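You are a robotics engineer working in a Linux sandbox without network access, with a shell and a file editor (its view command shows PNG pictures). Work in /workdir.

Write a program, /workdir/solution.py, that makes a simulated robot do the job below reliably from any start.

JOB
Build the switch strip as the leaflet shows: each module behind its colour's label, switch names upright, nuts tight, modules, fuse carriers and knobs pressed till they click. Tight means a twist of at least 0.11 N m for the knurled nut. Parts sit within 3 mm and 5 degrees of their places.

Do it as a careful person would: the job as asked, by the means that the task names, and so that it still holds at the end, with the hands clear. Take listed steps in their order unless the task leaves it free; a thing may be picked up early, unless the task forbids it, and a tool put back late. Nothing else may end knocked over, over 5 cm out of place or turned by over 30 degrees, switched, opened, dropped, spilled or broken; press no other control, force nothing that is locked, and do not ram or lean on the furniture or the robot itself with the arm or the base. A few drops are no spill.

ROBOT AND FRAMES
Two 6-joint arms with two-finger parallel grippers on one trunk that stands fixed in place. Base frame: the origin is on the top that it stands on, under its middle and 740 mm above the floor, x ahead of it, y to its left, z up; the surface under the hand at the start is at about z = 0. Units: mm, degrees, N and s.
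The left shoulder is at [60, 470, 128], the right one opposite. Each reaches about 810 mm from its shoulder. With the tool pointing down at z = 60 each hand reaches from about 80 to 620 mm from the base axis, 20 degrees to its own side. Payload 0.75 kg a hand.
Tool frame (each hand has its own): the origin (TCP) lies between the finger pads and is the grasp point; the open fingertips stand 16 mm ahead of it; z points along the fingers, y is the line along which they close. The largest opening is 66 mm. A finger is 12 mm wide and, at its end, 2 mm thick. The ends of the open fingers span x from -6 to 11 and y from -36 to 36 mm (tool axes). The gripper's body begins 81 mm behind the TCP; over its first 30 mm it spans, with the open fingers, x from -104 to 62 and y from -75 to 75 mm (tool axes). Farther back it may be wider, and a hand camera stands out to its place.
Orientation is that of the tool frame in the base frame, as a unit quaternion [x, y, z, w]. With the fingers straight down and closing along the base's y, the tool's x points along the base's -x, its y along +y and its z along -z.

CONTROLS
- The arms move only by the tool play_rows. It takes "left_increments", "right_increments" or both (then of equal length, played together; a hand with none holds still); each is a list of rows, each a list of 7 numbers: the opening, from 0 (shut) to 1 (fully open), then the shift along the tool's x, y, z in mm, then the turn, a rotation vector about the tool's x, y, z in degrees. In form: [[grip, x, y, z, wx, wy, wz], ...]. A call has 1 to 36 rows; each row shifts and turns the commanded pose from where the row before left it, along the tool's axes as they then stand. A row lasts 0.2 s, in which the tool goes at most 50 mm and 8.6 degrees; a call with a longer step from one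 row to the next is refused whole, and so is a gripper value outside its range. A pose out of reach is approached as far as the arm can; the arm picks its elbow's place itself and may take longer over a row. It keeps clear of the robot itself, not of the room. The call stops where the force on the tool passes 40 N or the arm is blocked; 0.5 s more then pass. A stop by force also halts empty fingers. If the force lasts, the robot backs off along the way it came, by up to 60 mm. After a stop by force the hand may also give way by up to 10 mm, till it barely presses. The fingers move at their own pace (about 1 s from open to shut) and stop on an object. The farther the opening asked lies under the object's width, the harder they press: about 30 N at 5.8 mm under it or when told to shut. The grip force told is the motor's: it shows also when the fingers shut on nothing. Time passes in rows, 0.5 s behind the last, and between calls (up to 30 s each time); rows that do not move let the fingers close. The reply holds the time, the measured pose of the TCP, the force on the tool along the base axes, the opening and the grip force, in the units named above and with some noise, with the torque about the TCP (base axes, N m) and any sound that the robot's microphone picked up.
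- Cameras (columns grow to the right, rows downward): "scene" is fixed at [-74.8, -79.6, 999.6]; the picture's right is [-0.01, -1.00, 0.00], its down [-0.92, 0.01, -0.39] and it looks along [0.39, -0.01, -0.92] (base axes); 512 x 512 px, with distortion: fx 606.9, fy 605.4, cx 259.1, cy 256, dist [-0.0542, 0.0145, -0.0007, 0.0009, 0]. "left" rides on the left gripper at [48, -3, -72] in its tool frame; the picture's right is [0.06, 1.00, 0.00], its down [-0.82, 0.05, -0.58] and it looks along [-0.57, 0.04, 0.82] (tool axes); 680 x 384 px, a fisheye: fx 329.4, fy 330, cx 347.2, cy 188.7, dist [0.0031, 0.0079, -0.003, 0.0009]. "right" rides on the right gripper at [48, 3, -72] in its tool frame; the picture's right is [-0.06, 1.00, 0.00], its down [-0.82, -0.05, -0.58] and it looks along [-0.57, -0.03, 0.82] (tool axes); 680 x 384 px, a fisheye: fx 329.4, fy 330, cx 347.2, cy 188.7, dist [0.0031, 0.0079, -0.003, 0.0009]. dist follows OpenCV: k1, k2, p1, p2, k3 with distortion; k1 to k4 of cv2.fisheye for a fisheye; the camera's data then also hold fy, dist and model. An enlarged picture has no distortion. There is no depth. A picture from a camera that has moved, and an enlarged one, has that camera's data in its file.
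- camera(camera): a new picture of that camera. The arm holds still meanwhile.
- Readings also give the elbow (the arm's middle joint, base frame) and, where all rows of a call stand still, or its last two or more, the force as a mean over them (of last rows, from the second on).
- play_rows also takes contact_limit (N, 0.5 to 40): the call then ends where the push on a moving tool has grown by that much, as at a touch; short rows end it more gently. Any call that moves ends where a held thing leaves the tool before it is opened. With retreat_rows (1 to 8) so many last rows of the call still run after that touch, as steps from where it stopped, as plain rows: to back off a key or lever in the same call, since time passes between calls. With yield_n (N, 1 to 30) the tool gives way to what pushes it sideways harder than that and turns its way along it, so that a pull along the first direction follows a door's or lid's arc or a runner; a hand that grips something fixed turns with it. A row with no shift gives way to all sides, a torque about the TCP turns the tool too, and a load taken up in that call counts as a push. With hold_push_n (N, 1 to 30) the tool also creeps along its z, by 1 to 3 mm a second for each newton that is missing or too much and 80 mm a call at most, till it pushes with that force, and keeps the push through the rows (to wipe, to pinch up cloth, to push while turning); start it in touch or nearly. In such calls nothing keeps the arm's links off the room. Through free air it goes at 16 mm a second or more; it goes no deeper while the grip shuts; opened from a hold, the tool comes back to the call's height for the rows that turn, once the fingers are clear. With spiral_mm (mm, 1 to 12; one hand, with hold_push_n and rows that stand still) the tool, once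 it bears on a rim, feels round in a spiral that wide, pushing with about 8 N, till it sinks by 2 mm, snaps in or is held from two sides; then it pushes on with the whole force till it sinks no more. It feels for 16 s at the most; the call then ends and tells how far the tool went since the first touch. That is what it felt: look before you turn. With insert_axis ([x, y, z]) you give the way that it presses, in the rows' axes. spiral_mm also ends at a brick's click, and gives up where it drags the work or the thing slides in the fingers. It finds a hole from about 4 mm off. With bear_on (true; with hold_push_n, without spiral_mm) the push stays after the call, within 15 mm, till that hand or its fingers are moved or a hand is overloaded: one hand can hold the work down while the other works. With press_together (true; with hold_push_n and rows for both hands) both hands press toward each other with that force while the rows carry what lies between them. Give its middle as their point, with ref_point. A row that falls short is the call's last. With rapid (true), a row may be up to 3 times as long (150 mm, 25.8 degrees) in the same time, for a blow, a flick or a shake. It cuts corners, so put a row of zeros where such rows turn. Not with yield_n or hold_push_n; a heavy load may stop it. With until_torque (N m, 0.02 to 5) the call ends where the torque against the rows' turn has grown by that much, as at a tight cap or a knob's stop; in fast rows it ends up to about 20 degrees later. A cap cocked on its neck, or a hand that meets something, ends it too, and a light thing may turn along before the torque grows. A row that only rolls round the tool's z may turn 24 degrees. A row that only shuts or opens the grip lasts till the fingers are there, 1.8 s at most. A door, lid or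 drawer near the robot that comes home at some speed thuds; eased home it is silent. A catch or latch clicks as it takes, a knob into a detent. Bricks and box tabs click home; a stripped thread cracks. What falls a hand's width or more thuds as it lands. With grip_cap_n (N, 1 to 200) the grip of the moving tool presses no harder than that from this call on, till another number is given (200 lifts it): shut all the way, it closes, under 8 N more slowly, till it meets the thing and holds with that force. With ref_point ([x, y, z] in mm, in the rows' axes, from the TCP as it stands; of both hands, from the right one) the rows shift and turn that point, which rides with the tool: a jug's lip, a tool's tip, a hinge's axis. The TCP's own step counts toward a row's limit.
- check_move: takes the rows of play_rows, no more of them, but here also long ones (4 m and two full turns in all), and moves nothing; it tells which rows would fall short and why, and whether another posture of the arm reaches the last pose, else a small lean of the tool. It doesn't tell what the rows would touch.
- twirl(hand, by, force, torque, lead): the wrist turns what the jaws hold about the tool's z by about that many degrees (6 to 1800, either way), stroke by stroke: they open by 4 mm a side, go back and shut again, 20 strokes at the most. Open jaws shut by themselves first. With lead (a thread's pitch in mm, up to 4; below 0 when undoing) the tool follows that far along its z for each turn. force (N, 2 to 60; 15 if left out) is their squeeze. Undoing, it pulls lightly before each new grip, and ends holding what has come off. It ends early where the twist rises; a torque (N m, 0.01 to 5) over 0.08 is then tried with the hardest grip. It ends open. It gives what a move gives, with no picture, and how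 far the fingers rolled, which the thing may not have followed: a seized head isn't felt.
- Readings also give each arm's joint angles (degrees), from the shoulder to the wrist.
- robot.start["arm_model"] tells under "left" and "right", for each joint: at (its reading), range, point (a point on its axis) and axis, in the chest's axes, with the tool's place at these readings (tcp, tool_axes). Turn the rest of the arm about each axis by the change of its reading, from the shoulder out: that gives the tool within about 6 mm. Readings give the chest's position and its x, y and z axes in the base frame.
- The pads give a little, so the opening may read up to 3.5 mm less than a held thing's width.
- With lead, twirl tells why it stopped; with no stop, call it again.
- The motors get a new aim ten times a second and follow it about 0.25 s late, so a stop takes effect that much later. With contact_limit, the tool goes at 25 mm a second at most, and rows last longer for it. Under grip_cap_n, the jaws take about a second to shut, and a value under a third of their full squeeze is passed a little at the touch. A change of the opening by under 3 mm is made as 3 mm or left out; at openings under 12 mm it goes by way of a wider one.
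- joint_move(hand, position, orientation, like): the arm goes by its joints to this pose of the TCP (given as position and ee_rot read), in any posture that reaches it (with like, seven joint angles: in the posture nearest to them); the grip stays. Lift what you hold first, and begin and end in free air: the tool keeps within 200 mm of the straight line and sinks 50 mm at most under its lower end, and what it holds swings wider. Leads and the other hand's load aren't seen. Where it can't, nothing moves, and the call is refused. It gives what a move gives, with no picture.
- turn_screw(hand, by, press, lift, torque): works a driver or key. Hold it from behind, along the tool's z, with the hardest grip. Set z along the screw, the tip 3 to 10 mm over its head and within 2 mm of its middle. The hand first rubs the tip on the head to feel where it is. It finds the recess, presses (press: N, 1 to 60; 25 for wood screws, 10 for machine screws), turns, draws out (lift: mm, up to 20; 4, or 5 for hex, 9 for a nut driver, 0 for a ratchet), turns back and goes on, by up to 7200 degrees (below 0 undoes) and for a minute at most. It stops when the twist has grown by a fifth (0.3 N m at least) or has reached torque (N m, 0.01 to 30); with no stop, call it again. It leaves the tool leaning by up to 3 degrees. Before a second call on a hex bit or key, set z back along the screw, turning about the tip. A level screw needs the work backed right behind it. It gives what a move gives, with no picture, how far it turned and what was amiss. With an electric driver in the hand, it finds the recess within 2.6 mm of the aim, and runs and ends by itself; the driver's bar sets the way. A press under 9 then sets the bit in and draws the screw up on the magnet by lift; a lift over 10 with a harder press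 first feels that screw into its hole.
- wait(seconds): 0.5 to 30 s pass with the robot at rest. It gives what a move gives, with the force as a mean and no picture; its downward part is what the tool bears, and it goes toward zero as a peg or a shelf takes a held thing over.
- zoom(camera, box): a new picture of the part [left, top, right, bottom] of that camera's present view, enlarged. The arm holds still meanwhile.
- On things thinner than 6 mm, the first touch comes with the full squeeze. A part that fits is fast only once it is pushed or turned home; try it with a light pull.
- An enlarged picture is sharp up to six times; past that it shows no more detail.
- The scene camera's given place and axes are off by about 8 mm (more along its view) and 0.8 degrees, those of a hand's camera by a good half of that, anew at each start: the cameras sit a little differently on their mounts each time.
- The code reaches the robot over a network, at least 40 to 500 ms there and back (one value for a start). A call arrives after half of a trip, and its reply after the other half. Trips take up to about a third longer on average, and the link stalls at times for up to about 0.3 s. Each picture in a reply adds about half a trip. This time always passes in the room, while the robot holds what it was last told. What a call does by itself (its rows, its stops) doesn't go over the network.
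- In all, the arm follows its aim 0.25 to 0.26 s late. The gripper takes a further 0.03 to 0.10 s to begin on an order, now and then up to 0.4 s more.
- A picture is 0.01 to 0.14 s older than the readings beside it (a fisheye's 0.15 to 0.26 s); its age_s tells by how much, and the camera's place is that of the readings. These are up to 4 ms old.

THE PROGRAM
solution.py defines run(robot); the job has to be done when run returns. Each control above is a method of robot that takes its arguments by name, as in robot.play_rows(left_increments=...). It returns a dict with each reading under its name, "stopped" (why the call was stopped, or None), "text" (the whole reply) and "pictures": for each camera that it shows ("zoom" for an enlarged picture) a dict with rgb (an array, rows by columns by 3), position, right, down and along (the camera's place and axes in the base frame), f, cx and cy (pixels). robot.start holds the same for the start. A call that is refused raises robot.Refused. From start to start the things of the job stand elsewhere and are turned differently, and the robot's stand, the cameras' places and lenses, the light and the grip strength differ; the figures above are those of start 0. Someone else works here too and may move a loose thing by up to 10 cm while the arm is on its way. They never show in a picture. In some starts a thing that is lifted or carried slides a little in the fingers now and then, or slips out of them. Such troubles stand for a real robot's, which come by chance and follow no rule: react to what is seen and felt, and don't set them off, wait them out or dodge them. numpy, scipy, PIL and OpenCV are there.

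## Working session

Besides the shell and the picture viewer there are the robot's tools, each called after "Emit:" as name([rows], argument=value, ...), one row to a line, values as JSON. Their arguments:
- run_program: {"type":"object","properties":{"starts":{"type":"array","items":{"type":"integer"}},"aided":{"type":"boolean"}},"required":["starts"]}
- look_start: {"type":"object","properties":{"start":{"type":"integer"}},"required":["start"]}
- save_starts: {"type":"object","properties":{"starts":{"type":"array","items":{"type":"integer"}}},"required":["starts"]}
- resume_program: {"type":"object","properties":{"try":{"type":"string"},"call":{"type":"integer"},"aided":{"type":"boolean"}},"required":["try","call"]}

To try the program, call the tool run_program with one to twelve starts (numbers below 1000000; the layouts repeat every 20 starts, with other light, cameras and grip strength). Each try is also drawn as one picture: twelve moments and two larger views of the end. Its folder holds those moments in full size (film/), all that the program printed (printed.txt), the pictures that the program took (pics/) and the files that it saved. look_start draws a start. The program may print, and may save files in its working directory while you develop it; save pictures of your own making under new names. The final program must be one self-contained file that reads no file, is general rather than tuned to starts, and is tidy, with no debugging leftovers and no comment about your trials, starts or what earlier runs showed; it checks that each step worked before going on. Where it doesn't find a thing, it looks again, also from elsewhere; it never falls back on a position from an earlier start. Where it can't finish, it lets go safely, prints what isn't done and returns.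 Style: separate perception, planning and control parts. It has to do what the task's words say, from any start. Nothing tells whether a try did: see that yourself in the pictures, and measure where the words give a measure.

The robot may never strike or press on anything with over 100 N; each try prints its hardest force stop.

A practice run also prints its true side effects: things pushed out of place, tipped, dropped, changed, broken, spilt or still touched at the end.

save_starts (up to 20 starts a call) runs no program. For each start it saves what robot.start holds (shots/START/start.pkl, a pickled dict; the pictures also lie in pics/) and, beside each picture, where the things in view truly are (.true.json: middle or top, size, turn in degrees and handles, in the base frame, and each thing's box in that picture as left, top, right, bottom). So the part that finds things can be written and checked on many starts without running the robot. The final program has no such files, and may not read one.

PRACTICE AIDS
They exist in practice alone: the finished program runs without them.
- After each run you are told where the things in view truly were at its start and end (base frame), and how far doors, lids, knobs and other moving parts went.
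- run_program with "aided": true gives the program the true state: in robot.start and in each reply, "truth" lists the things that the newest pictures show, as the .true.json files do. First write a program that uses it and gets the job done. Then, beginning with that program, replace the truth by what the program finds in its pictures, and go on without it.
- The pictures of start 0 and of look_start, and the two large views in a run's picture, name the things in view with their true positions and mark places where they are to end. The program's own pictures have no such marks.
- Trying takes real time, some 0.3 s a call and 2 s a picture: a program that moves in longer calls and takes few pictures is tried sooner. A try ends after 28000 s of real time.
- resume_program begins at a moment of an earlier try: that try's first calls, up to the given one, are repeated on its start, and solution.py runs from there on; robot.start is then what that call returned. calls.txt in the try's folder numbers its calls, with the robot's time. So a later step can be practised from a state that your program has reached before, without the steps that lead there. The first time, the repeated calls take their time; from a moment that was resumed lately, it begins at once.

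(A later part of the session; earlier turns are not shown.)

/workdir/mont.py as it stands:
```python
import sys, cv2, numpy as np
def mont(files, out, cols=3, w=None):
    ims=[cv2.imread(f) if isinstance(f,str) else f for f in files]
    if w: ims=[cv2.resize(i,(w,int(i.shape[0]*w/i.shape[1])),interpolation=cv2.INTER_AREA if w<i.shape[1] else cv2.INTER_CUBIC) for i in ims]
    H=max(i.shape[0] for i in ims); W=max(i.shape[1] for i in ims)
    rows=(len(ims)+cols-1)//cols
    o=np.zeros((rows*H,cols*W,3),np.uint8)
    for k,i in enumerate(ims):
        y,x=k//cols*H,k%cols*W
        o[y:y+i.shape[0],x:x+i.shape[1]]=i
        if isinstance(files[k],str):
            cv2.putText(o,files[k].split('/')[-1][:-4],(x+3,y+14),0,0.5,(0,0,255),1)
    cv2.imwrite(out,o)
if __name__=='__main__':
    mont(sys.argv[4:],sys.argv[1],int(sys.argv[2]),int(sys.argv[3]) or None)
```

```bash
cd /workdir; head -48 runs/005_start4/printed.txt | cut -c1-150; ls runs/005_start4/pics/*.png; python3 mont.py tmp/a.png 3 0 $(ls runs/005_start4/pics/*_zoom.png | tail -5); python3 mont.py tmp/b.png 3 0 $(ls runs/005_start4/pics/*_zoom.png | head -3) $(ls runs/005_start4/pics/*_right.png | tail -3)
```

```text
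start 0.0 [323.2, -138.6, 216.8] [-1.03  0.8   0.46] [0.3, 0.0, -1.0] [51.5, 13.5, 0.0, 74.4, 0.0, 93.4, 51.0] 66.0 None
go [300. 450. 220.] 3.3 [301.0, 450.2, 217.3] [-0.57  0.23  0.23] [5.8, -0.7, 3.2] [4.2, -22.1, 0.0, 114.2, 0.6, 88.0, 4.3] 66.0 None
zero 4.2 [323.4, -138.3, 216.8] [-1.03  0.69  0.46] [0.9, 1.9, 2.0] [51.5, 13.5, 0.0, 74.4, 0.0, 93.3, 51.0] 66.0 None
zero 5.2 [323.4, -138.3, 216.8] [-1.03  0.69  0.46] [2.0, 2.2, 0.7] [51.5, 13.5, 0.0, 74.4, 0.0, 93.3, 51.0] 66.0 None
zero 6.1 [323.4, -138.3, 216.8] [-1.03  0.69  0.46] [0.7, 1.3, 0.1] [51.5, 13.5, 0.0, 74.4, 0.0, 93.3, 51.0] 66.0 None
go [ 250. -130.  150.] 7.6 [252.0, -130.4, 148.0] [-0.34  0.    0.23] [6.0, 8.1, -0.3] [60.6, 7.7, 0.0, 95.7, -0.2, 76.9, 60.5] 66.0 None
zero 8.5 [252.0, -130.6, 147.7] [-0.34 -0.11  0.11] [5.3, 8.8, 1.5] [60.6, 7.7, 0.0, 95.8, -0.2, 76.8, 60.5] 66.0 None
zero 9.5 [252.0, -130.6, 147.7] [-0.34 -0.11  0.11] [4.9, 8.3, 1.2] [60.6, 7.7, 0.0, 95.8, -0.2, 76.8, 60.5] 66.0 None
zero 10.4 [252.0, -130.6, 147.7] [-0.34 -0.11  0.11] [5.6, 8.8, 2.0] [60.6, 7.7, 0.0, 95.8, -0.2, 76.8, 60.5] 66.0 None
step 0 1 11.3 [251.9, -130.7, 147.6] [-0.34 -0.11  0.  ] [5.8, 7.6, 1.0] [60.6, 7.7, 0.0, 95.8, -0.2, 76.8, 60.6] 66.0 None
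step 0 1 12.3 [250.3, -131.2, 147.7] [-0.34 -0.11  0.  ] [5.4, 8.8, 1.8] [60.8, 7.5, 0.0, 96.1, -0.2, 76.7, 60.8] 66.0 None
step 0 1 13.2 [249.3, -130.8, 147.3] [-0.34 -0.11  0.  ] [5.8, 8.1, 0.9] [61.0, 7.5, 0.0, 96.2, -0.2, 76.6, 61.0] 66.0 None
step 0 1 14.1 [248.3, -130.2, 147.0] [-0.34 -0.11  0.  ] [5.5, 8.2, 1.7] [61.1, 7.4, 0.0, 96.2, -0.2, 76.6, 61.2] 66.0 None
step 0 1 15.1 [247.2, -129.7, 146.9] [-0.34 -0.11  0.  ] [4.8, 7.9, 0.9] [61.3, 7.4, 0.0, 96.3, -0.2, 76.6, 61.3] 66.0 None
step 0 1 16.0 [246.2, -129.3, 146.7] [-0.34 -0.11  0.  ] [5.6, 8.5, 1.2] [61.5, 7.4, 0.0, 96.3, -0.2, 76.5, 61.5] 66.0 None
step 0 -1 16.9 [246.1, -129.4, 147.0] [-0.34 -0.11  0.  ] [3.1, 4.6, -0.7] [61.5, 7.4, 0.0, 96.3, -0.2, 76.6, 61.5] 66.0 None
step 0 -1 17.9 [246.0, -129.5, 147.0] [-0.46 -0.11  0.  ] [3.5, 6.0, -1.0] [61.5, 7.4, 0.0, 96.3, -0.2, 76.6, 61.5] 66.0 None
step 0 -1 18.8 [246.0, -129.7, 147.0] [-0.46 -0.11  0.  ] [2.5, 3.0, -1.5] [61.5, 7.4, 0.0, 96.3, -0.2, 76.7, 61.5] 66.0 None
step 0 -1 19.7 [246.0, -129.7, 147.0] [-0.46 -0.11  0.  ] [0.8, 2.1, -0.8] [61.5, 7.4, 0.0, 96.3, -0.2, 76.7, 61.5] 66.0 None
step 0 -1 20.7 [246.1, -129.8, 147.0] [-0.46 -0.11  0.  ] [-0.8, 2.8, -0.7] [61.4, 7.4, 0.0, 96.3, -0.2, 76.7, 61.4] 66.0 None
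step 0 -1 21.6 [246.3, -130.3, 147.2] [-0.57  0.    0.  ] [-2.9, -1.4, -2.3] [61.4, 7.4, 0.0, 96.3, -0.2, 76.8, 61.4] 66.0 None
step 1 1 22.5 [246.4, -130.5, 147.2] [-0.57  0.    0.  ] [-3.2, -4.1, -4.4] [61.4, 7.4, 0.0, 96.3, -0.2, 76.8, 61.4] 66.0 None
step 1 1 23.4 [246.6, -129.9, 148.3] [-0.46 -0.11  0.  ] [-3.8, -6.3, -2.8] [61.3, 7.4, 0.0, 96.2, -0.2, 76.8, 61.4] 66.0 None
step 1 1 24.4 [247.2, -129.2, 149.3] [-0.34 -0.11  0.  ] [-3.6, -6.9, -3.4] [61.3, 7.4, 0.0, 95.9, -0.2, 76.9, 61.4] 66.0 None
step 1 1 25.3 [247.2, -129.2, 149.3] [-0.34 -0.11  0.  ] [-4.2, -6.8, -3.0] [61.3, 7.4, 0.0, 95.9, -0.2, 76.9, 61.4] 66.0 None
step 1 1 26.2 [248.1, -127.4, 149.5] [-0.23 -0.23  0.  ] [-4.5, -8.3, -2.6] [61.3, 7.6, 0.0, 95.5, -0.2, 76.9, 61.3] 66.0 None
step 1 1 27.2 [248.6, -126.6, 149.6] [-0.11 -0.23  0.  ] [-4.1, -7.6, -2.4] [61.3, 7.8, 0.0, 95.3, -0.2, 77.0, 61.3] 66.0 None
step 1 -1 28.1 [248.6, -126.5, 149.6] [-0.11 -0.23  0.  ] [-2.8, -4.4, -1.5] [61.3, 7.8, 0.0, 95.3, -0.2, 77.0, 61.3] 66.0 None
step 1 -1 29.0 [248.6, -126.5, 149.6] [-0.11 -0.23  0.  ] [-0.5, -0.5, -0.1] [61.3, 7.8, 0.0, 95.3, -0.2, 77.0, 61.3] 66.0 None
step 1 -1 30.0 [248.6, -126.5, 149.6] [-0.11 -0.23  0.  ] [1.1, 1.8, -0.4] [61.3, 7.8, 0.0, 95.3, -0.2, 77.0, 61.4] 66.0 None
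step 1 -1 30.9 [248.7, -126.4, 149.6] [-0.11 -0.34  0.  ] [1.3, 6.3, 2.2] [61.3, 7.8, 0.0, 95.3, -0.2, 76.9, 61.4] 66.0 None
step 1 -1 31.8 [248.6, -126.4, 149.5] [-0.11 -0.34  0.  ] [3.7, 8.1, 2.0] [61.4, 7.8, 0.0, 95.3, -0.2, 76.9, 61.4] 66.0 None
step 1 -1 32.8 [249.5, -127.6, 149.1] [-0.23 -0.23  0.  ] [3.8, 8.6, 1.3] [61.2, 7.8, 0.0, 95.4, -0.2, 76.9, 61.2] 66.0 None
step 2 1 33.7 [249.2, -128.4, 147.4] [-0.34 -0.23  0.  ] [4.5, 8.2, 1.3] [61.1, 7.8, 0.0, 95.7, -0.2, 76.7, 61.1] 66.0 None
step 2 1 34.6 [249.3, -128.2, 147.4] [-0.23 -0.23  0.  ] [3.2, 6.8, 1.9] [61.1, 7.7, 0.0, 95.7, -0.2, 76.6, 61.1] 66.0 None
step 2 1 35.5 [249.7, -128.0, 146.5] [-0.11 -0.34  0.  ] [3.1, 7.4, 2.2] [61.1, 7.7, 0.0, 95.9, -0.2, 76.3, 61.1] 66.0 None
step 2 1 36.5 [249.9, -127.7, 146.2] [ 0.   -0.34  0.  ] [2.5, 6.6, 3.1] [61.1, 7.7, 0.0, 96.0, -0.2, 76.1, 61.1] 66.0 None
step 2 1 37.4 [249.6, -128.2, 145.1] [ 0.   -0.34  0.  ] [2.7, 7.2, 2.2] [61.1, 7.7, 0.0, 96.2, -0.2, 76.0, 61.1] 66.0 None
step 2 1 38.4 [249.7, -128.0, 144.7] [ 0.   -0.34  0.  ] [2.6, 6.1, 2.2] [61.1, 7.7, 0.0, 96.3, -0.2, 75.8, 61.1] 66.0 None
step 2 -1 39.3 [249.4, -128.3, 144.3] [ 0.   -0.34  0.  ] [2.3, 7.9, 1.8] [61.1, 7.7, 0.0, 96.4, -0.2, 75.8, 61.1] 66.0 None
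step 2 -1 40.2 [249.3, -128.5, 144.3] [-0.11 -0.34  0.  ] [1.2, 4.8, 0.3] [61.1, 7.7, 0.0, 96.4, -0.2, 75.8, 61.1] 66.0 None
step 2 -1 41.1 [249.2, -129.2, 144.3] [-0.23 -0.23  0.  ] [1.0, 4.4, -0.3] [61.1, 7.8, 0.0, 96.4, -0.2, 76.0, 61.1] 66.0 None
step 2 -1 42.1 [249.0, -129.7, 144.3] [-0.46 -0.11  0.  ] [2.3, 5.2, -0.3] [61.1, 7.8, 0.0, 96.4, -0.2, 76.1, 61.1] 66.0 None
step 2 -1 43.0 [248.6, -130.2, 144.2] [-0.57  0.    0.  ] [1.1, 2.5, -2.3] [61.1, 7.8, 0.0, 96.4, -0.2, 76.4, 61.1] 66.0 None
step 2 -1 44.0 [247.8, -131.5, 144.3] [-0.92  0.23  0.  ] [-0.5, 1.2, -3.0] [61.1, 7.7, 0.0, 96.4, -0.2, 76.8, 61.1] 66.0 None
wait 47.8 [247.7, -131.8, 144.3] [-1.03  0.34  0.  ] [-1.8, -0.9, -5.2] [61.0, 7.7, 0.0, 96.4, -0.1, 76.9, 61.0] 66.0 None
2.70 times; it has an f, cx and cy of its own {'position': array([ 200.3, -127.4,  216.9]), 'right': array([ 0.059 ,  0.9981, -0.0179]), 'down': array
1.99 times; it has an f, cx and cy of its own {'position': array([ 200.3, -127.4,  216.9]), 'right': array([ 0.059 ,  0.9981, -0.0179]), 'down': array
runs/005_start4/pics/000_left.png
runs/005_start4/pics/000_right.png
runs/005_start4/pics/000_scene.png
runs/005_start4/pics/054_right.png
runs/005_start4/pics/055_zoom.png
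runs/005_start4/pics/056_zoom.png
runs/005_start4/pics/057_zoom.png
runs/005_start4/pics/061_zoom.png
runs/005_start4/pics/062_right.png
runs/005_start4/pics/065_zoom.png
runs/005_start4/pics/066_right.png
runs/005_start4/pics/070_zoom.png
runs/005_start4/pics/073_zoom.png
runs/005_start4/pics/077_zoom.png
```

View /workdir/tmp/a.png

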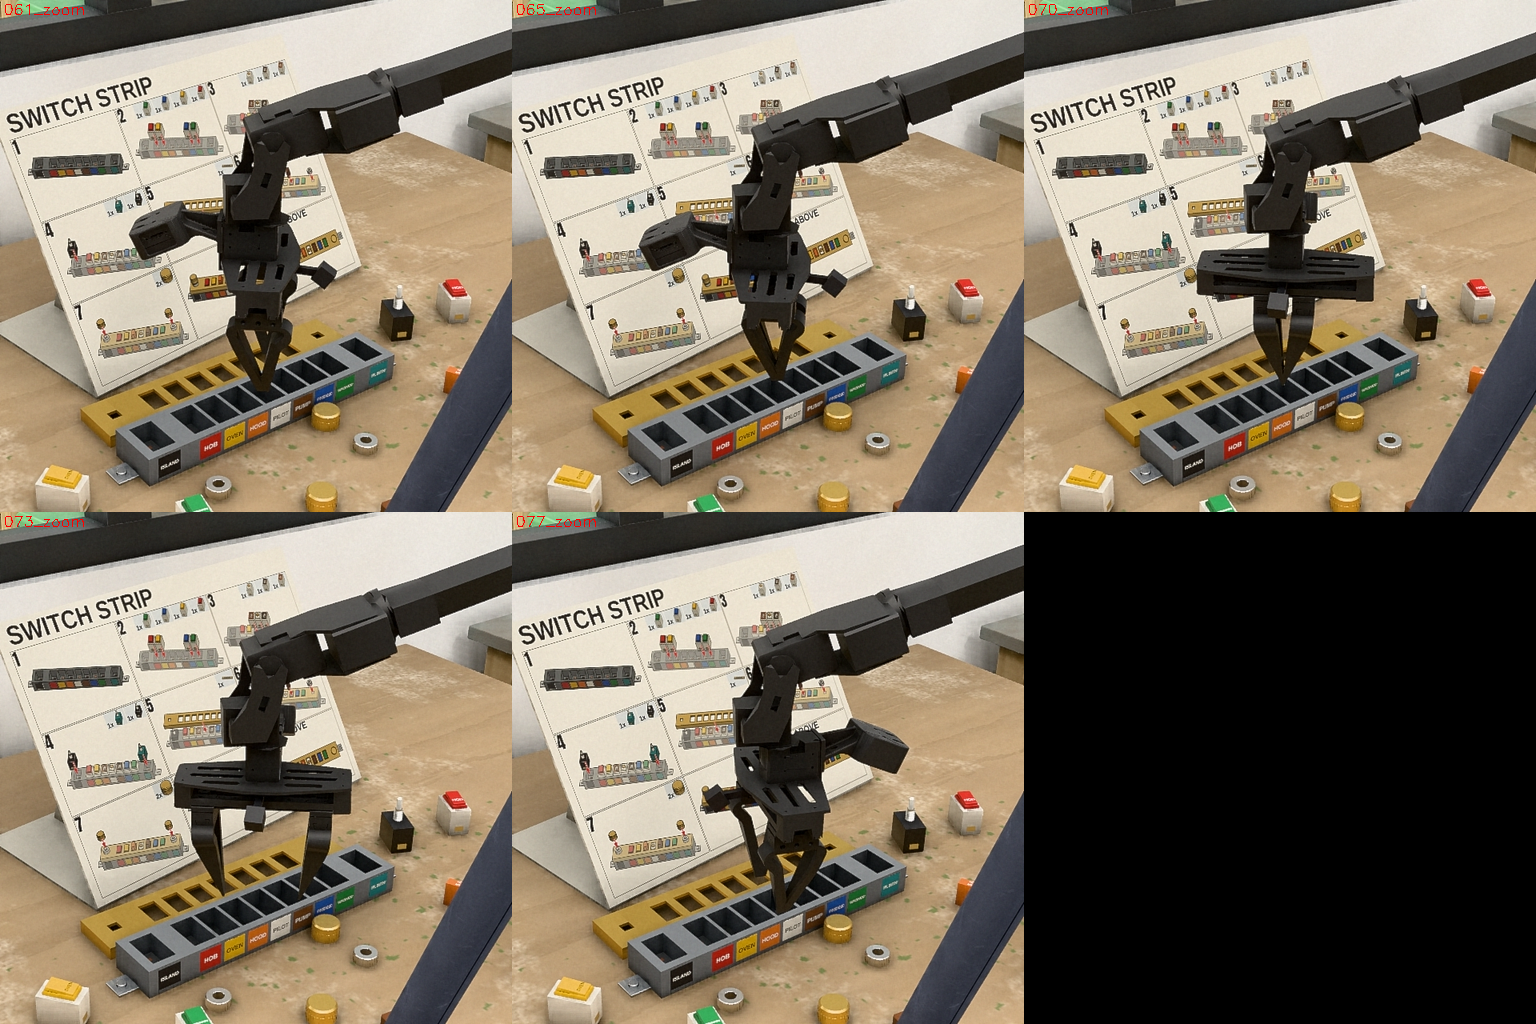

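View /workdir/tmp/b.png

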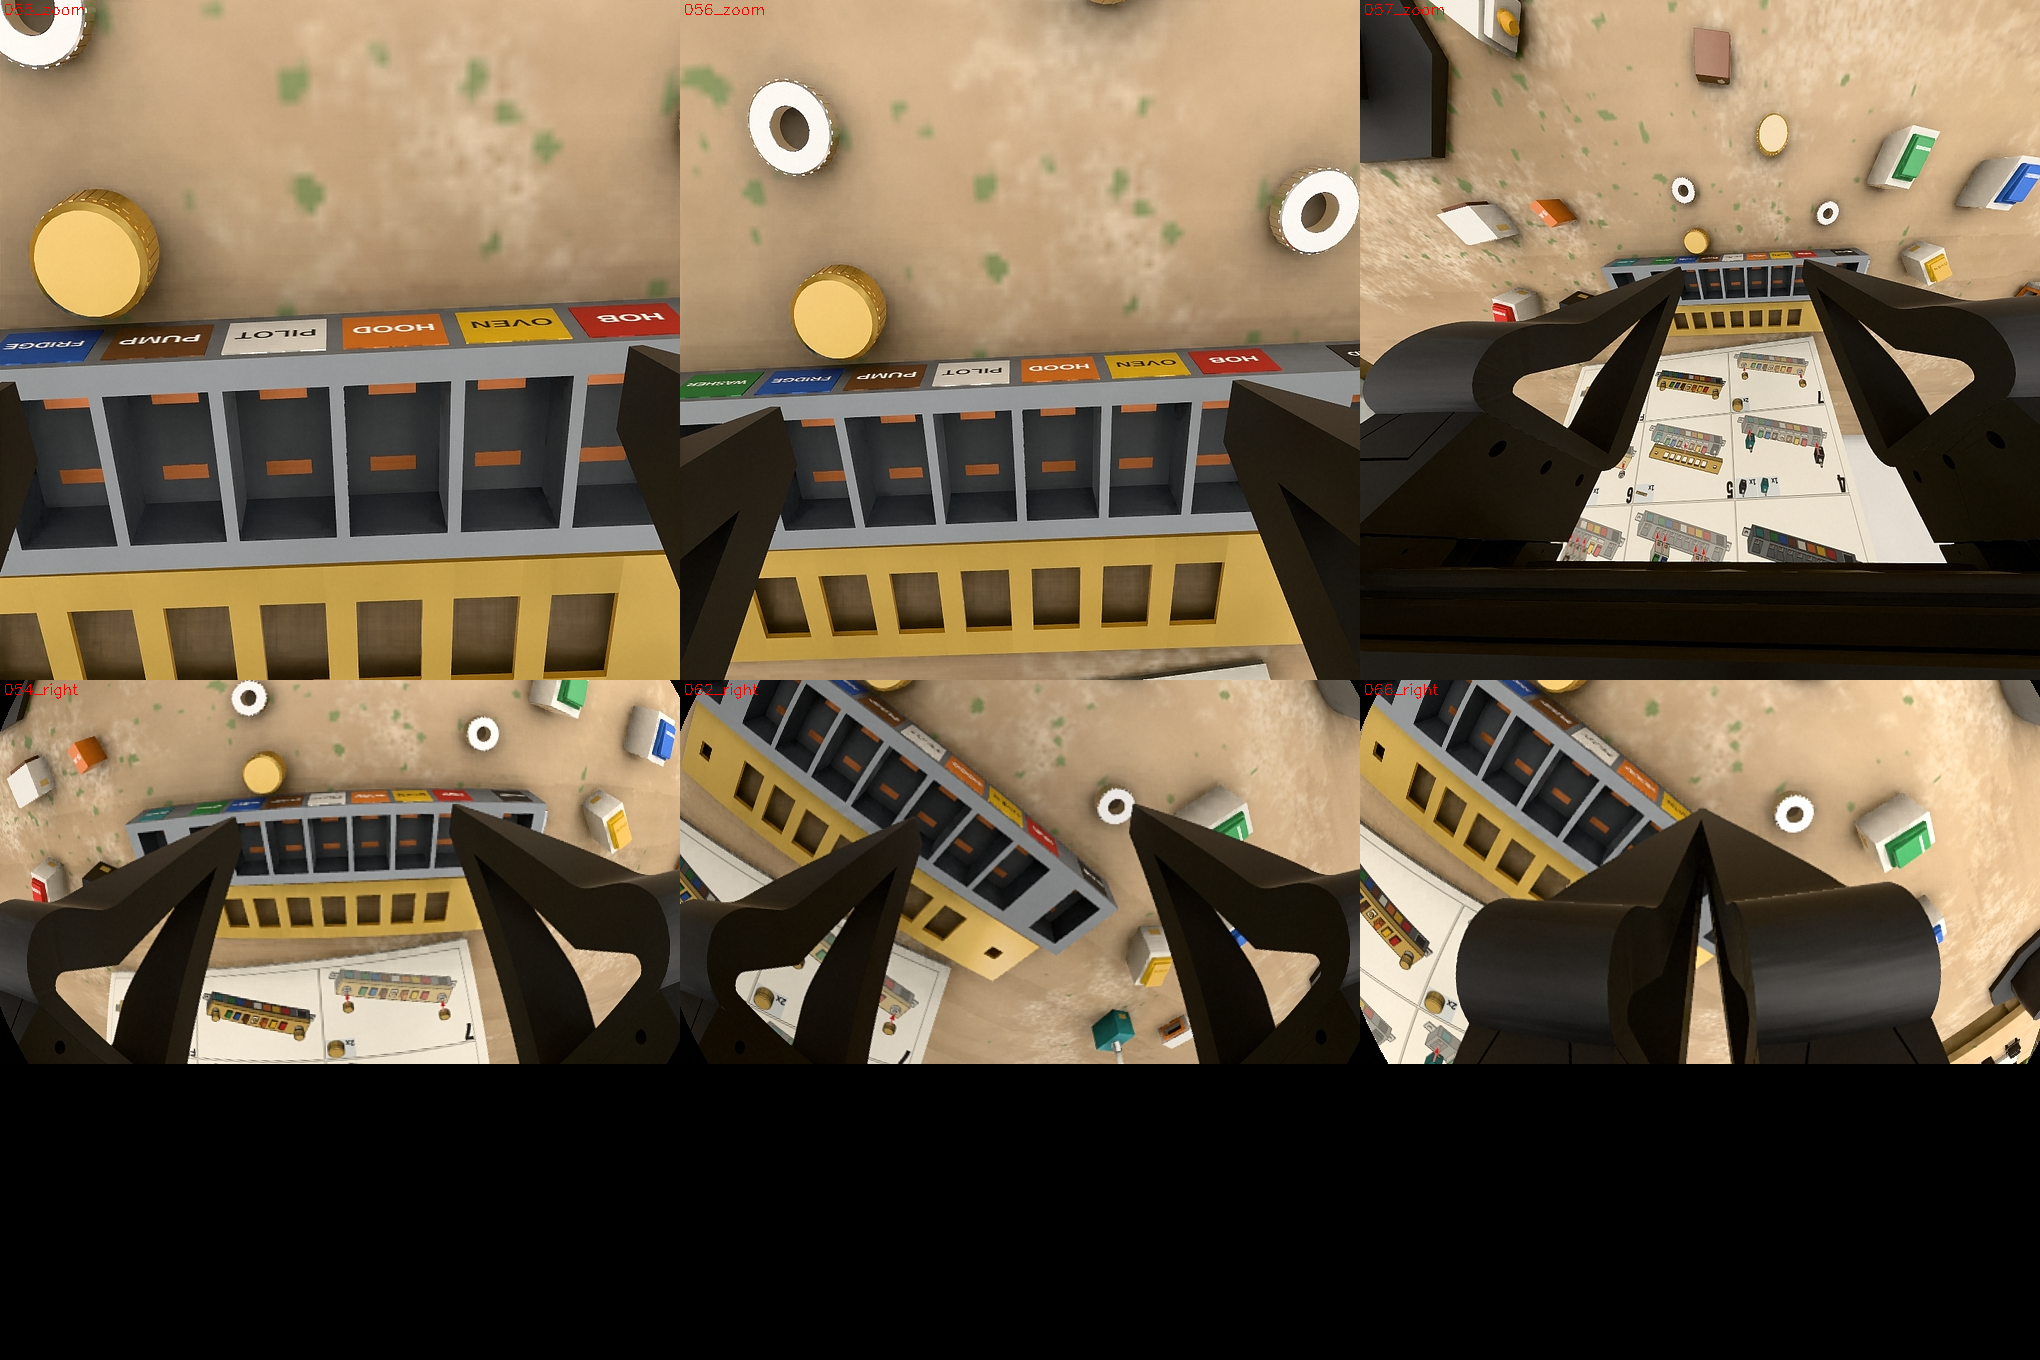

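```bash
cd /workdir; cat > tmp/k.py <<'E'
import pickle, numpy as np
from scipy.spatial.transform import Rotation as Rot
np.set_printoptions(precision=3,suppress=True,linewidth=160)
for h in ('left','right'):
    P=[];A=[];T=[];X=[];C=[]
    for i in range(20):
        s=pickle.load(open(f'shots/{i}/start.pkl','rb'))
        m=s['arm_model'][h]
        idx=[0,1,3,4,5,6]
        q=np.radians(np.array(m['at'])[idx]); pts=np.array(m['point'])[idx]; ax=np.array(m['axis'])[idx]
        ax/=np.linalg.norm(ax,axis=1)[:,None]
        M=np.eye(4); ps=[];as_=[]
        for j in range(6):
            ps.append(M[:3,:3]@pts[j]+M[:3,3]); as_.append(M[:3,:3]@ax[j])
            R=Rot.from_rotvec(-q[j]*ax[j]).as_matrix(); E=np.eye(4);E[:3,:3]=R;E[:3,3]=pts[j]-R@pts[j]
            M=M@E
        P.append(ps);A.append(as_);T.append(M[:3,:3]@m['tcp']+M[:3,3]);X.append(M[:3,:3]@np.array(m['tool_axes']).T)
        p=s['pictures'][h]; Rt=np.array(m['tool_axes']).T
        C.append(np.r_[Rt.T@(p['position']-s[h+'_position']),Rt.T@p['right'],Rt.T@p['down'],Rt.T@p['along']])
    print(h); print(np.mean(P,0),np.std(P,0).max()); print(np.mean(A,0),np.std(A,0).max()); print(np.mean(T,0),np.std(T,0)); print(np.mean(X,0))
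    np.set_printoptions(precision=4); print(np.mean(C,0),np.std(C,0)); np.set_printoptions(precision=3)
E
python3 tmp/k.py
```

```text
left
[[ 60.    470.    -48.   ]
 [ 60.    470.      0.   ]
 [119.545 469.992 300.029]
 [119.543 470.013 500.041]
 [119.553 470.007 600.036]
 [119.546 470.013 704.773]] 0.0930254204250073
[[ 0.  0. -1.]
 [ 0.  1.  0.]
 [ 0.  1.  0.]
 [-0. -0. -1.]
 [ 0.  1. -0.]
 [ 0.  0. -1.]] 0.00010737963985184655
[119.478 470.012 799.767] [0.097 0.038 0.057]
[[ 1.     0.001 -0.001]
 [-0.001  1.    -0.   ]
 [ 0.001 -0.     1.   ]]
[ 47.417   -3.0268 -71.0484   0.0594   0.9983  -0.0002  -0.8167   0.0484  -0.575   -0.574    0.0343   0.8182] [0.4792 0.1606 0.751  0.0009 0.0001 0.0008 0.0006 0.0009 0.0009 0.0009 0.0008 0.0006]
right
[[  60.    -470.     -48.   ]
 [  60.    -470.      -0.   ]
 [ 119.534 -470.006  300.033]
 [ 119.533 -470.005  500.047]
 [ 119.54  -470.001  600.044]
 [ 119.553 -469.996  704.786]] 0.07862960361028296
[[ 0.  0.  1.]
 [ 0.  1.  0.]
 [ 0.  1. -0.]
 [-0.  0.  1.]
 [ 0.  1. -0.]
 [ 0.  0.  1.]] 9.661490093439732e-05
[ 119.476 -469.99   799.789] [0.082 0.04  0.048]
[[ 1.    -0.001 -0.001]
 [ 0.001  1.     0.   ]
 [ 0.001 -0.     1.   ]]
[ 47.9465   3.093  -72.3206  -0.0602   0.9982  -0.0002  -0.8167  -0.0494  -0.575   -0.574   -0.0344   0.8182] [0.1766 0.1677 0.0989 0.0009 0.0001 0.0009 0.0006 0.0009 0.0008 0.0008 0.0009 0.0006]
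```

```bash
cd /workdir; cat > base.py <<'E'
import numpy as np, cv2, pickle, time
from scipy.spatial.transform import Rotation as Rot
np.set_printoptions(precision=2,suppress=True,linewidth=170)
DOWN=np.diag([-1.,1,-1])
def rv(v):
    return cv2.Rodrigues(np.asarray(v,float).reshape(3,1))[0]
def logr(R): return Rot.from_matrix(R).as_rotvec()
def pose(R=np.eye(3),p=(0,0,0)):
    T=np.eye(4);T[:3,:3]=R;T[:3,3]=p;return T
def inv(T): return pose(T[:3,:3].T,-T[:3,:3].T@T[:3,3])
def rz(d): return rv([0,0,np.radians(d)])
def ry(d): return rv([0,np.radians(d),0])
def rx(d): return rv([np.radians(d),0,0])
IDX=[0,1,3,4,5,6]
class Kin:
    def __init__(s,m,chest):
        s.q0=np.radians(np.array(m['at'])[IDX]); s.pts=np.array(m['point'])[IDX]+chest
        a=np.array(m['axis'])[IDX]; s.ax=a/np.linalg.norm(a,axis=1)[:,None]
        s.lim=np.radians(np.array(m['range'])[IDX])
        s.T0=pose(Rot.from_matrix(np.array(m['tool_axes']).T).as_matrix(),np.array(m['tcp'])+chest)
    def fk(s,q,full=False):
        R=np.eye(3);p=np.zeros(3);P=[];A=[]
        for j in range(6):
            c=R@s.pts[j]+p; P.append(c);A.append(R@s.ax[j])
            R=R@rv(s.ax[j]*(q[j]-s.q0[j])); p=c-R@s.pts[j]
        T=pose(R,p)@s.T0
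        return (T,np.array(P),np.array(A)) if full else T
    def jac(s,q):
        T,P,A=s.fk(q,True)
        return T,np.vstack([np.cross(A,T[:3,3]-P).T,A.T])
    def ik(s,T,q):
        q=np.array(q,float); W=np.array([1,1,1,200,200,200.])
        for i in range(60):
            C,J=s.jac(q); e=np.r_[T[:3,3]-C[:3,3],logr(T[:3,:3]@C[:3,:3].T)]*W
            if np.abs(e).max()<1e-3: return q
            J=J*W[:,None]; d=np.linalg.solve(J.T@J+4*np.eye(6),J.T@e)
            q=q+d*min(1,0.5/np.abs(d).max())
        return None
class Arm:
    def __init__(s,robot,h,log):
        s.robot=robot;s.h=h;st=robot.start;s.log=log
        s.kin=Kin(st['arm_model'][h],np.array([0,0,128.]))
        s.read(st); s.cmd=s.T.copy(); s.qc=s.kin.ik(s.cmd,s.q); s.g=1.
    def read(s,r):
        h=s.h; s.T=pose(Rot.from_quat(r[h+'_ee_rot']).as_matrix(),r[h+'_position'])
        s.q=np.radians(np.array(r[h+'_joint angles'])[IDX]); s.F=np.r_[r[h+'_ft_force'],r[h+'_ft_torque']]; s.open=r[h+'_opening']; s.r=r
    def play(s,Ts,g=None,**kw):
        if g is not None: s.g=g
        for k in range(0,len(Ts),36):
            rows=[]
            for T in Ts[k:k+36]:
                D=inv(s.cmd)@T; rows.append([float(s.g),*map(float,D[:3,3]),*map(float,np.degrees(logr(D[:3,:3])))]); s.cmd=T
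                s.qc=s.kin.ik(T,s.qc)
            r=s.robot.play_rows(**{s.h+'_increments':rows},**kw); s.read(r)
            s.log.append(dict(kind='move',h=s.h,qc=s.qc,cmd=s.cmd,q=s.q,T=s.T,F=s.F,open=s.open,text=r['text'],stopped=r['stopped'],n=len(rows)))
            if r['stopped']: print('STOPPED',r['stopped'])
        return r
    def jmove(s,q,g=None,hold=0,step=25,**kw):
        n=1
        while True:
            Ts=[s.kin.fk(s.qc+(q-s.qc)*i/n) for i in range(n+1)]
            D=[inv(a)@b for a,b in zip(Ts,Ts[1:])]
            m=max(max(np.linalg.norm(d[:3,3])/step,np.degrees(np.linalg.norm(logr(d[:3,:3])))/8) for d in D)
            if m<=1: break
            n=max(n+1,int(n*m))
        return s.play(Ts[1:]+[Ts[-1]]*hold,g,**kw)
    def lmove(s,T,g=None,hold=0,step=25,**kw):
        w=logr(T[:3,:3]@s.cmd[:3,:3].T); d=T[:3,3]-s.cmd[:3,3]
        n=int(max(np.linalg.norm(d)/step,np.degrees(np.linalg.norm(w))/8))+1
        Ts=[pose(rv(w*i/n)@s.cmd[:3,:3],s.cmd[:3,3]+d*i/n) for i in range(1,n+1)]
        return s.play(Ts+[Ts[-1]]*hold,g,**kw)
    def solve(s,T):
        best=None
        for q6 in (s.qc[5],-2,0,2):
            q=s.kin.ik(T,np.r_[s.qc[:3],0,1.3,q6])
            if q is None: continue
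            q=(q+np.pi)%(2*np.pi)-np.pi
            if np.all(q>s.kin.lim[:,0]+.08) and np.all(q<s.kin.lim[:,1]-.08) and q[4]>.3 and q[2]>.3: return q
    def zoom(s,box,tag=None):
        r=s.robot.zoom(camera=s.h,box=[int(b) for b in box]); p=r['pictures']['zoom']
        s.log.append(dict(kind='pic',h=s.h,pic=p,q=s.q,T=s.T,qc=s.qc,F=s.F,open=s.open,tag=tag,truth=r.get('truth'),box=box))
        return p
def fish(p0,X):
    d=np.array(X,float); r=np.hypot(d[...,0],d[...,1]); th=np.arctan2(r,d[...,2]); k=p0['dist']
    t=th*(1+k[0]*th**2+k[1]*th**4+k[2]*th**6+k[3]*th**8)/np.maximum(r,1e-9)
    return np.stack([p0['f']*t*d[...,0]+p0['cx'],p0['fy']*t*d[...,1]+p0['cy']],-1)
def campose(p): return pose(np.array([p['right'],p['down'],p['along']]).T,p['position'])
def save(log,name='log.pkl'):
    pickle.dump(log,open(name,'wb'))
E
cat > e1.py <<'E'
def run(robot):
    log=[dict(kind='start',start={k:v for k,v in robot.start.items()})]
    arms={h:Arm(robot,h,log) for h in('left','right')}
    f=[t for t in robot.start['truth'] if 'fascia' in t['name']][0]['centre']
    S={446:(350,-97),368:(305,-125),419:(300,-95)}[int(f[0])]
    rng=np.random.default_rng(1)
    park=lambda a: a.lmove(pose(DOWN,[300,450 if a.h=='left' else -450,230]))
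    park(arms['left'])
    for h in ('right','left'):
        a=arms[h]; n=0
        mount=inv(pose(Rot.from_quat(robot.start[h+'_ee_rot']).as_matrix(),robot.start[h+'_position']))@campose(robot.start['pictures'][h])
        while n<(26 if h=='right' else 14):
            yaw=rng.uniform(-180,180); tilt=rng.choice([0,0,rng.uniform(-35,50)]); 
            R=rz(yaw)@DOWN@ry(-tilt)
            d=rng.uniform(150,330); Rc=R@mount[:3,:3]
            aim=np.array([S[0],S[1]+rng.uniform(-80,120),20]); ray=Rc@np.array([rng.uniform(-.2,.2),rng.uniform(-.45,-.2),1]); ray/=np.linalg.norm(ray)
            p=aim-ray*d-R@mount[:3,3]
            if p[2]<(130 if tilt else 95) or p[0]>385 or p[0]<190 or ray[2]>-.5: continue
            T=pose(R,p)
            if T[0,3]+(R@[0,0,-200])[0]>420 or T[0,3]+(R@[-100,0,-100])[0]>450: continue
            q=a.solve(T)
            if q is None or np.abs(q-a.qc)[3]>1.2 or min(a.kin.fk(a.qc+(q-a.qc)*t)[2,3] for t in np.linspace(0,1,9))<94: continue
            a.jmove(q,hold=1); n+=1
            a.zoom([130,0,560,300])
        a.jmove(a.solve(pose(DOWN,[300,-300 if h=='right' else 300,230])))
        park(a)
    save(log)
E
cat base.py e1.py > solution.py
```

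```text
(no output)
```

Emit:
run_program(starts=[0,4], aided=true)

```text
start 0: the program ran to its end; ended at 175 s after 86 calls; force stops 0; side effects: none; picture: runs/006_start0/film.png
truly, at the start (base frame, mm): brass fascia middle [446.0, -132.0, 7.0], turned -89.0 degrees; red switch module middle [432.0, -339.0, 20.0], turned -100.0 degrees; yellow switch module middle [363.0, 101.0, 20.0], turned -115.0 degrees; blue switch module middle [139.0, 102.0, 20.0], turned -93.0 degrees; green switch module middle [254.0, 78.0, 20.0], turned -85.0 degrees; white pilot lamp middle [327.0, -411.0, 12.0], turned 113.0 degrees; orange fuse holder middle [284.0, 201.0, 12.0], turned 50.0 degrees; brown fuse holder middle [206.0, -229.0, 12.0], turned -44.0 degrees; black dimmer module middle [138.0, -285.0, 30.0], turned -119.0 degrees; teal dimmer module middle [415.0, 177.0, 12.0], turned -7.0 degrees; orange fuse carrier middle [311.0, -299.0, 14.0], turned -55.0 degrees; brown fuse carrier middle [298.0, -228.0, 14.0], turned -125.0 degrees; knurled nut middle [287.0, -6.0, 5.0], turned -113.0 degrees; knurled nut middle [293.0, -75.0, 5.0], turned -108.0 degrees; dimmer knob middle [292.0, -156.0, 9.0], turned -111.0 degrees; dimmer knob middle [231.0, 2.0, 9.0], turned -82.0 degrees
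truly, at the end (base frame, mm): brass fascia middle [446.0, -132.0, 7.0], turned -89.0 degrees; red switch module middle [432.0, -339.0, 20.0], turned -100.0 degrees; yellow switch module middle [363.0, 101.0, 20.0], turned -115.0 degrees; blue switch module middle [139.0, 102.0, 20.0], turned -93.0 degrees; green switch module middle [254.0, 78.0, 20.0], turned -85.0 degrees; white pilot lamp middle [327.0, -411.0, 12.0], turned 113.0 degrees; orange fuse holder middle [284.0, 201.0, 12.0], turned 50.0 degrees; brown fuse holder middle [206.0, -229.0, 12.0], turned -44.0 degrees; black dimmer module middle [138.0, -285.0, 30.0], turned -119.0 degrees; teal dimmer module middle [415.0, 177.0, 12.0], turned -7.0 degrees; orange fuse carrier middle [311.0, -299.0, 14.0], turned -55.0 degrees; brown fuse carrier middle [298.0, -228.0, 14.0], turned -125.0 degrees; knurled nut middle [287.0, -6.0, 5.0], turned -113.0 degrees; knurled nut middle [293.0, -75.0, 5.0], turned -108.0 degrees; dimmer knob middle [292.0, -156.0, 9.0], turned -111.0 degrees; dimmer knob middle [231.0, 2.0, 9.0], turned -82.0 degrees

start 4: the program ran to its end; ended at 191 s after 88 calls; force stops 0; side effects: none; picture: runs/006_start4/film.png
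truly, at the start (base frame, mm): brass fascia middle [368.0, -152.0, 7.0], turned -90.0 degrees; red switch module middle [328.0, -454.0, 20.0], turned -116.0 degrees; yellow switch module middle [290.0, 80.0, 20.0], turned -52.0 degrees; blue switch module middle [211.0, 111.0, 20.0], turned -99.0 degrees; green switch module middle [188.0, 9.0, 20.0], turned -102.0 degrees; white pilot lamp middle [81.0, -310.0, 12.0], turned 49.0 degrees; orange fuse holder middle [353.0, 265.0, 12.0], turned 87.0 degrees; brown fuse holder middle [221.0, -426.0, 12.0], turned 9.0 degrees; black dimmer module middle [338.0, -373.0, 30.0], turned -115.0 degrees; teal dimmer module middle [389.0, 163.0, 30.0], turned -74.0 degrees; orange fuse carrier middle [215.0, -335.0, 14.0], turned -66.0 degrees; brown fuse carrier middle [113.0, -154.0, 6.0], turned 82.0 degrees; knurled nut middle [230.0, -44.0, 5.0], turned -68.0 degrees; knurled nut middle [201.0, -196.0, 5.0], turned -97.0 degrees; dimmer knob middle [252.0, -192.0, 9.0], turned -138.0 degrees; dimmer knob middle [163.0, -106.0, 9.0], turned 128.0 degrees
truly, at the end (base frame, mm): brass fascia middle [368.0, -152.0, 7.0], turned -90.0 degrees; red switch module middle [328.0, -454.0, 20.0], turned -116.0 degrees; yellow switch module middle [290.0, 80.0, 20.0], turned -52.0 degrees; blue switch module middle [211.0, 111.0, 20.0], turned -99.0 degrees; green switch module middle [188.0, 9.0, 20.0], turned -102.0 degrees; white pilot lamp middle [81.0, -310.0, 12.0], turned 49.0 degrees; orange fuse holder middle [353.0, 265.0, 12.0], turned 87.0 degrees; brown fuse holder middle [221.0, -426.0, 12.0], turned 9.0 degrees; black dimmer module middle [338.0, -373.0, 30.0], turned -115.0 degrees; teal dimmer module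 middle [389.0, 163.0, 30.0], turned -74.0 degrees; orange fuse carrier middle [215.0, -335.0, 14.0], turned -66.0 degrees; brown fuse carrier middle [113.0, -154.0, 6.0], turned 82.0 degrees; knurled nut middle [230.0, -44.0, 5.0], turned -68.0 degrees; knurled nut middle [201.0, -196.0, 5.0], turned -97.0 degrees; dimmer knob middle [252.0, -192.0, 9.0], turned -138.0 degrees; dimmer knob middle [163.0, -106.0, 9.0], turned 128.0 degrees
```

```bash
cd /workdir; ls runs/006_start0; cat > tmp/f.py <<'E'
import sys; sys.path.insert(0,'.')
from base import *
for run in ('006_start0',):
  log=pickle.load(open(f'runs/{run}/log.pkl','rb'))
  for h in ('right','left'):
    prev=None
    for e in log:
        if e['kind']=='move' and e['h']==h:
            if prev is not None:
                dq=np.degrees(e['qc']-prev); err=np.degrees(e['q']-e['qc'])
                print(h[0],' '.join(f"{'+' if d>0 else '-'}{'.' if abs(d)<2 else ' '}{x:5.2f} |" for d,x in zip(dq,err)), e['T'][:3,3]-e['cmd'][:3,3])
            prev=e['qc']
E
python3 tmp/f.py; python3 mont.py tmp/a.png 5 320 $(ls runs/006_start0/pics/*_zoom.png | head -15)
```

```text
calls.txt
film
film.png
log.pkl
pics
printed.txt
solution.py
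r -  0.13 | + -0.53 | -  0.79 | +. 0.05 | - -0.17 | + -0.21 | [-2.85 -0.68  0.48]
r -. 0.44 | -  1.10 | + -0.59 | -.-0.06 | -  0.16 | -  0.81 | [-1.55  3.51 -6.12]
r - -0.01 | -  0.43 | -  0.62 | -. 0.24 | + -0.07 | - -0.05 | [-0.77 -0.12 -6.42]
r + -0.43 | + -0.50 | -  0.59 | -. 0.04 | -  0.09 | -  0.17 | [ 0.95 -4.19  1.26]
r -  0.38 | -  1.19 | + -0.83 | +. 0.01 | -  0.17 | -  0.50 | [-0.62  3.89 -6.21]
r -. 0.28 | + -0.36 | -  0.28 | +.-0.12 | +  0.01 | + -0.26 | [-2.46  0.75  1.38]
r -. 0.31 | +.-0.20 | -. 0.11 | +.-0.12 | +. 0.13 | + -0.45 | [-2.29  0.79  0.84]
r + -0.42 | -  0.82 | + -0.33 | +.-0.05 | + -0.29 | -  0.48 | [ 4.54  1.06 -4.93]
r +.-0.15 | +  0.05 | - -0.39 | +.-0.15 | +  0.43 | -  0.52 | [ 1.65 -1.4   1.59]
r -  0.22 | -. 1.27 | + -1.19 | -.-0.17 | -  0.67 | -  0.55 | [-0.57  2.6  -5.47]
r -  0.19 | -  1.13 | + -0.64 | +. 0.12 | -  0.16 | + -0.46 | [ 0.13  2.93 -6.48]
r +.-0.09 | -  0.88 | -  0.67 | +.-0.11 | +  0.00 | + -0.40 | [  0.19  -1.55 -10.33]
r + -0.33 | +  1.34 | - -3.21 | -.-0.06 | +  1.75 | -  0.43 | [ 2.31 -1.85  2.37]
r +.-0.36 | -  1.58 | + -1.09 | +.-0.01 | -  0.46 | + -0.35 | [ 4.46 -0.08 -8.7 ]
r -  0.29 | -  1.10 | + -0.33 | -.-0.18 | -  0.37 | -  0.29 | [-1.02  0.87 -7.79]
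r + -0.21 | +  0.98 | - -1.88 | -.-0.36 | +  1.02 | + -0.15 | [ 3.09 -0.76 -0.24]
r -  0.03 | -  0.74 | + -0.15 | +. 0.03 | -  0.03 | -  0.32 | [ 0.54  0.47 -5.14]
r + -0.48 | + -0.87 | -  1.21 | -.-0.06 | + -0.45 | + -0.42 | [ 1.46 -4.66  0.9 ]
r + -0.36 | + -0.06 | -  0.13 | +.-0.15 | +  0.02 | + -0.39 | [ 2.98 -2.03  0.2 ]
r -  0.34 | -  0.77 | + -0.46 | -.-0.07 | -  0.05 | -  0.53 | [ 0.07  3.52 -3.05]
r + -0.27 | + -0.52 | -  0.77 | +.-0.11 | + -0.50 | + -0.31 | [ 2.27 -2.18  0.41]
r + -0.35 | + -0.47 | + -0.20 | -.-0.18 | - -0.19 | -  0.68 | [ 4.19 -1.04  5.75]
r -  0.26 | -  0.20 | +  0.14 | +. 0.01 | - -0.10 | -  0.54 | [-1.92  0.87 -2.14]
r + -0.18 | +  0.09 | - -0.20 | -.-0.16 | +  0.18 | + -0.36 | [ 1.99 -1.37  0.36]
r -  0.13 | -  0.50 | +  0.05 | +  0.33 | - -0.04 | - -0.30 | [-0.52  1.21 -2.76]
r + -0.52 | + -0.31 | -  0.61 | -  0.07 | + -0.34 | + -0.37 | [ 1.47 -3.05 -0.63]
r -  0.19 | -  0.71 | + -0.39 | -. 0.48 | + -0.56 | -  0.03 | [ 2.4  4.6 -1.5]
r - -0.67 | - -0.33 | +  0.54 | -. 0.90 | +.-0.46 | - -0.43 | [-0.8  0.4 -1.5]
l + -0.09 | +  0.07 | -  0.11 | +.-0.14 | + -0.10 | + -0.06 | [ 1.29  0.46 -1.01]
l -  0.33 | -  1.09 | + -0.11 | + -0.63 | - -0.17 | -  0.61 | [ -1.09  -1.33 -10.15]
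l +. 0.29 | + -0.19 | -  0.28 | - -0.09 | + -0.03 | + -0.11 | [-1.85 -0.39  0.22]
l + -0.51 | +  0.46 | - -0.73 | -.-0.26 | -  0.69 | -  0.20 | [ 5.1   3.22 -0.69]
l +.-0.44 | +. 0.26 | - -0.09 | +.-0.22 | + -0.20 | + -0.24 | [ 4.62  1.7  -1.68]
l + -0.15 | -  1.50 | + -0.72 | - -0.31 | -  0.37 | -  0.57 | [ 3.59 -0.6  -8.86]
l -  0.30 | +  0.20 | - -0.47 | + -0.44 | +  0.15 | + -0.28 | [-1.17 -1.14  0.54]
l +.-0.30 | -  1.01 | + -0.54 | -.-0.22 | -  0.60 | -  0.23 | [ 3.48  1.24 -5.87]
l -  0.21 | + -0.01 | + -0.68 | -.-0.19 | -  0.24 | -  0.18 | [-0.41 -2.12  4.07]
l + -0.46 | +. 0.24 | + -0.80 | -.-0.26 | -  0.06 | + -0.36 | [5.48 0.15 1.64]
l + -0.05 | -  1.17 | + -0.23 | - -0.77 | -  0.38 | +  0.27 | [ 2.89  0.17 -8.7 ]
l -  0.19 | + -0.02 | - -0.01 | + -0.44 | +  0.42 | + -0.33 | [-1.56  1.08  0.51]
l -  0.43 | -  1.41 | + -0.83 | -.-0.18 | +. 0.59 | -  0.42 | [-1.2  -2.97 -8.35]
l +.-0.13 | -. 1.25 | + -0.45 | -.-0.17 | -  0.18 | -  0.51 | [ 2.75 -0.28 -8.51]
l - -0.20 | -  0.13 | +  0.01 | +. 0.27 | - -0.16 | + -0.55 | [ 0.9 -0.8 -0.5]
l - -0.35 | - -0.02 | +  0.06 | -. 0.59 | +.-0.16 | - -0.21 | [ 0.3 -0.2  0. ]
```

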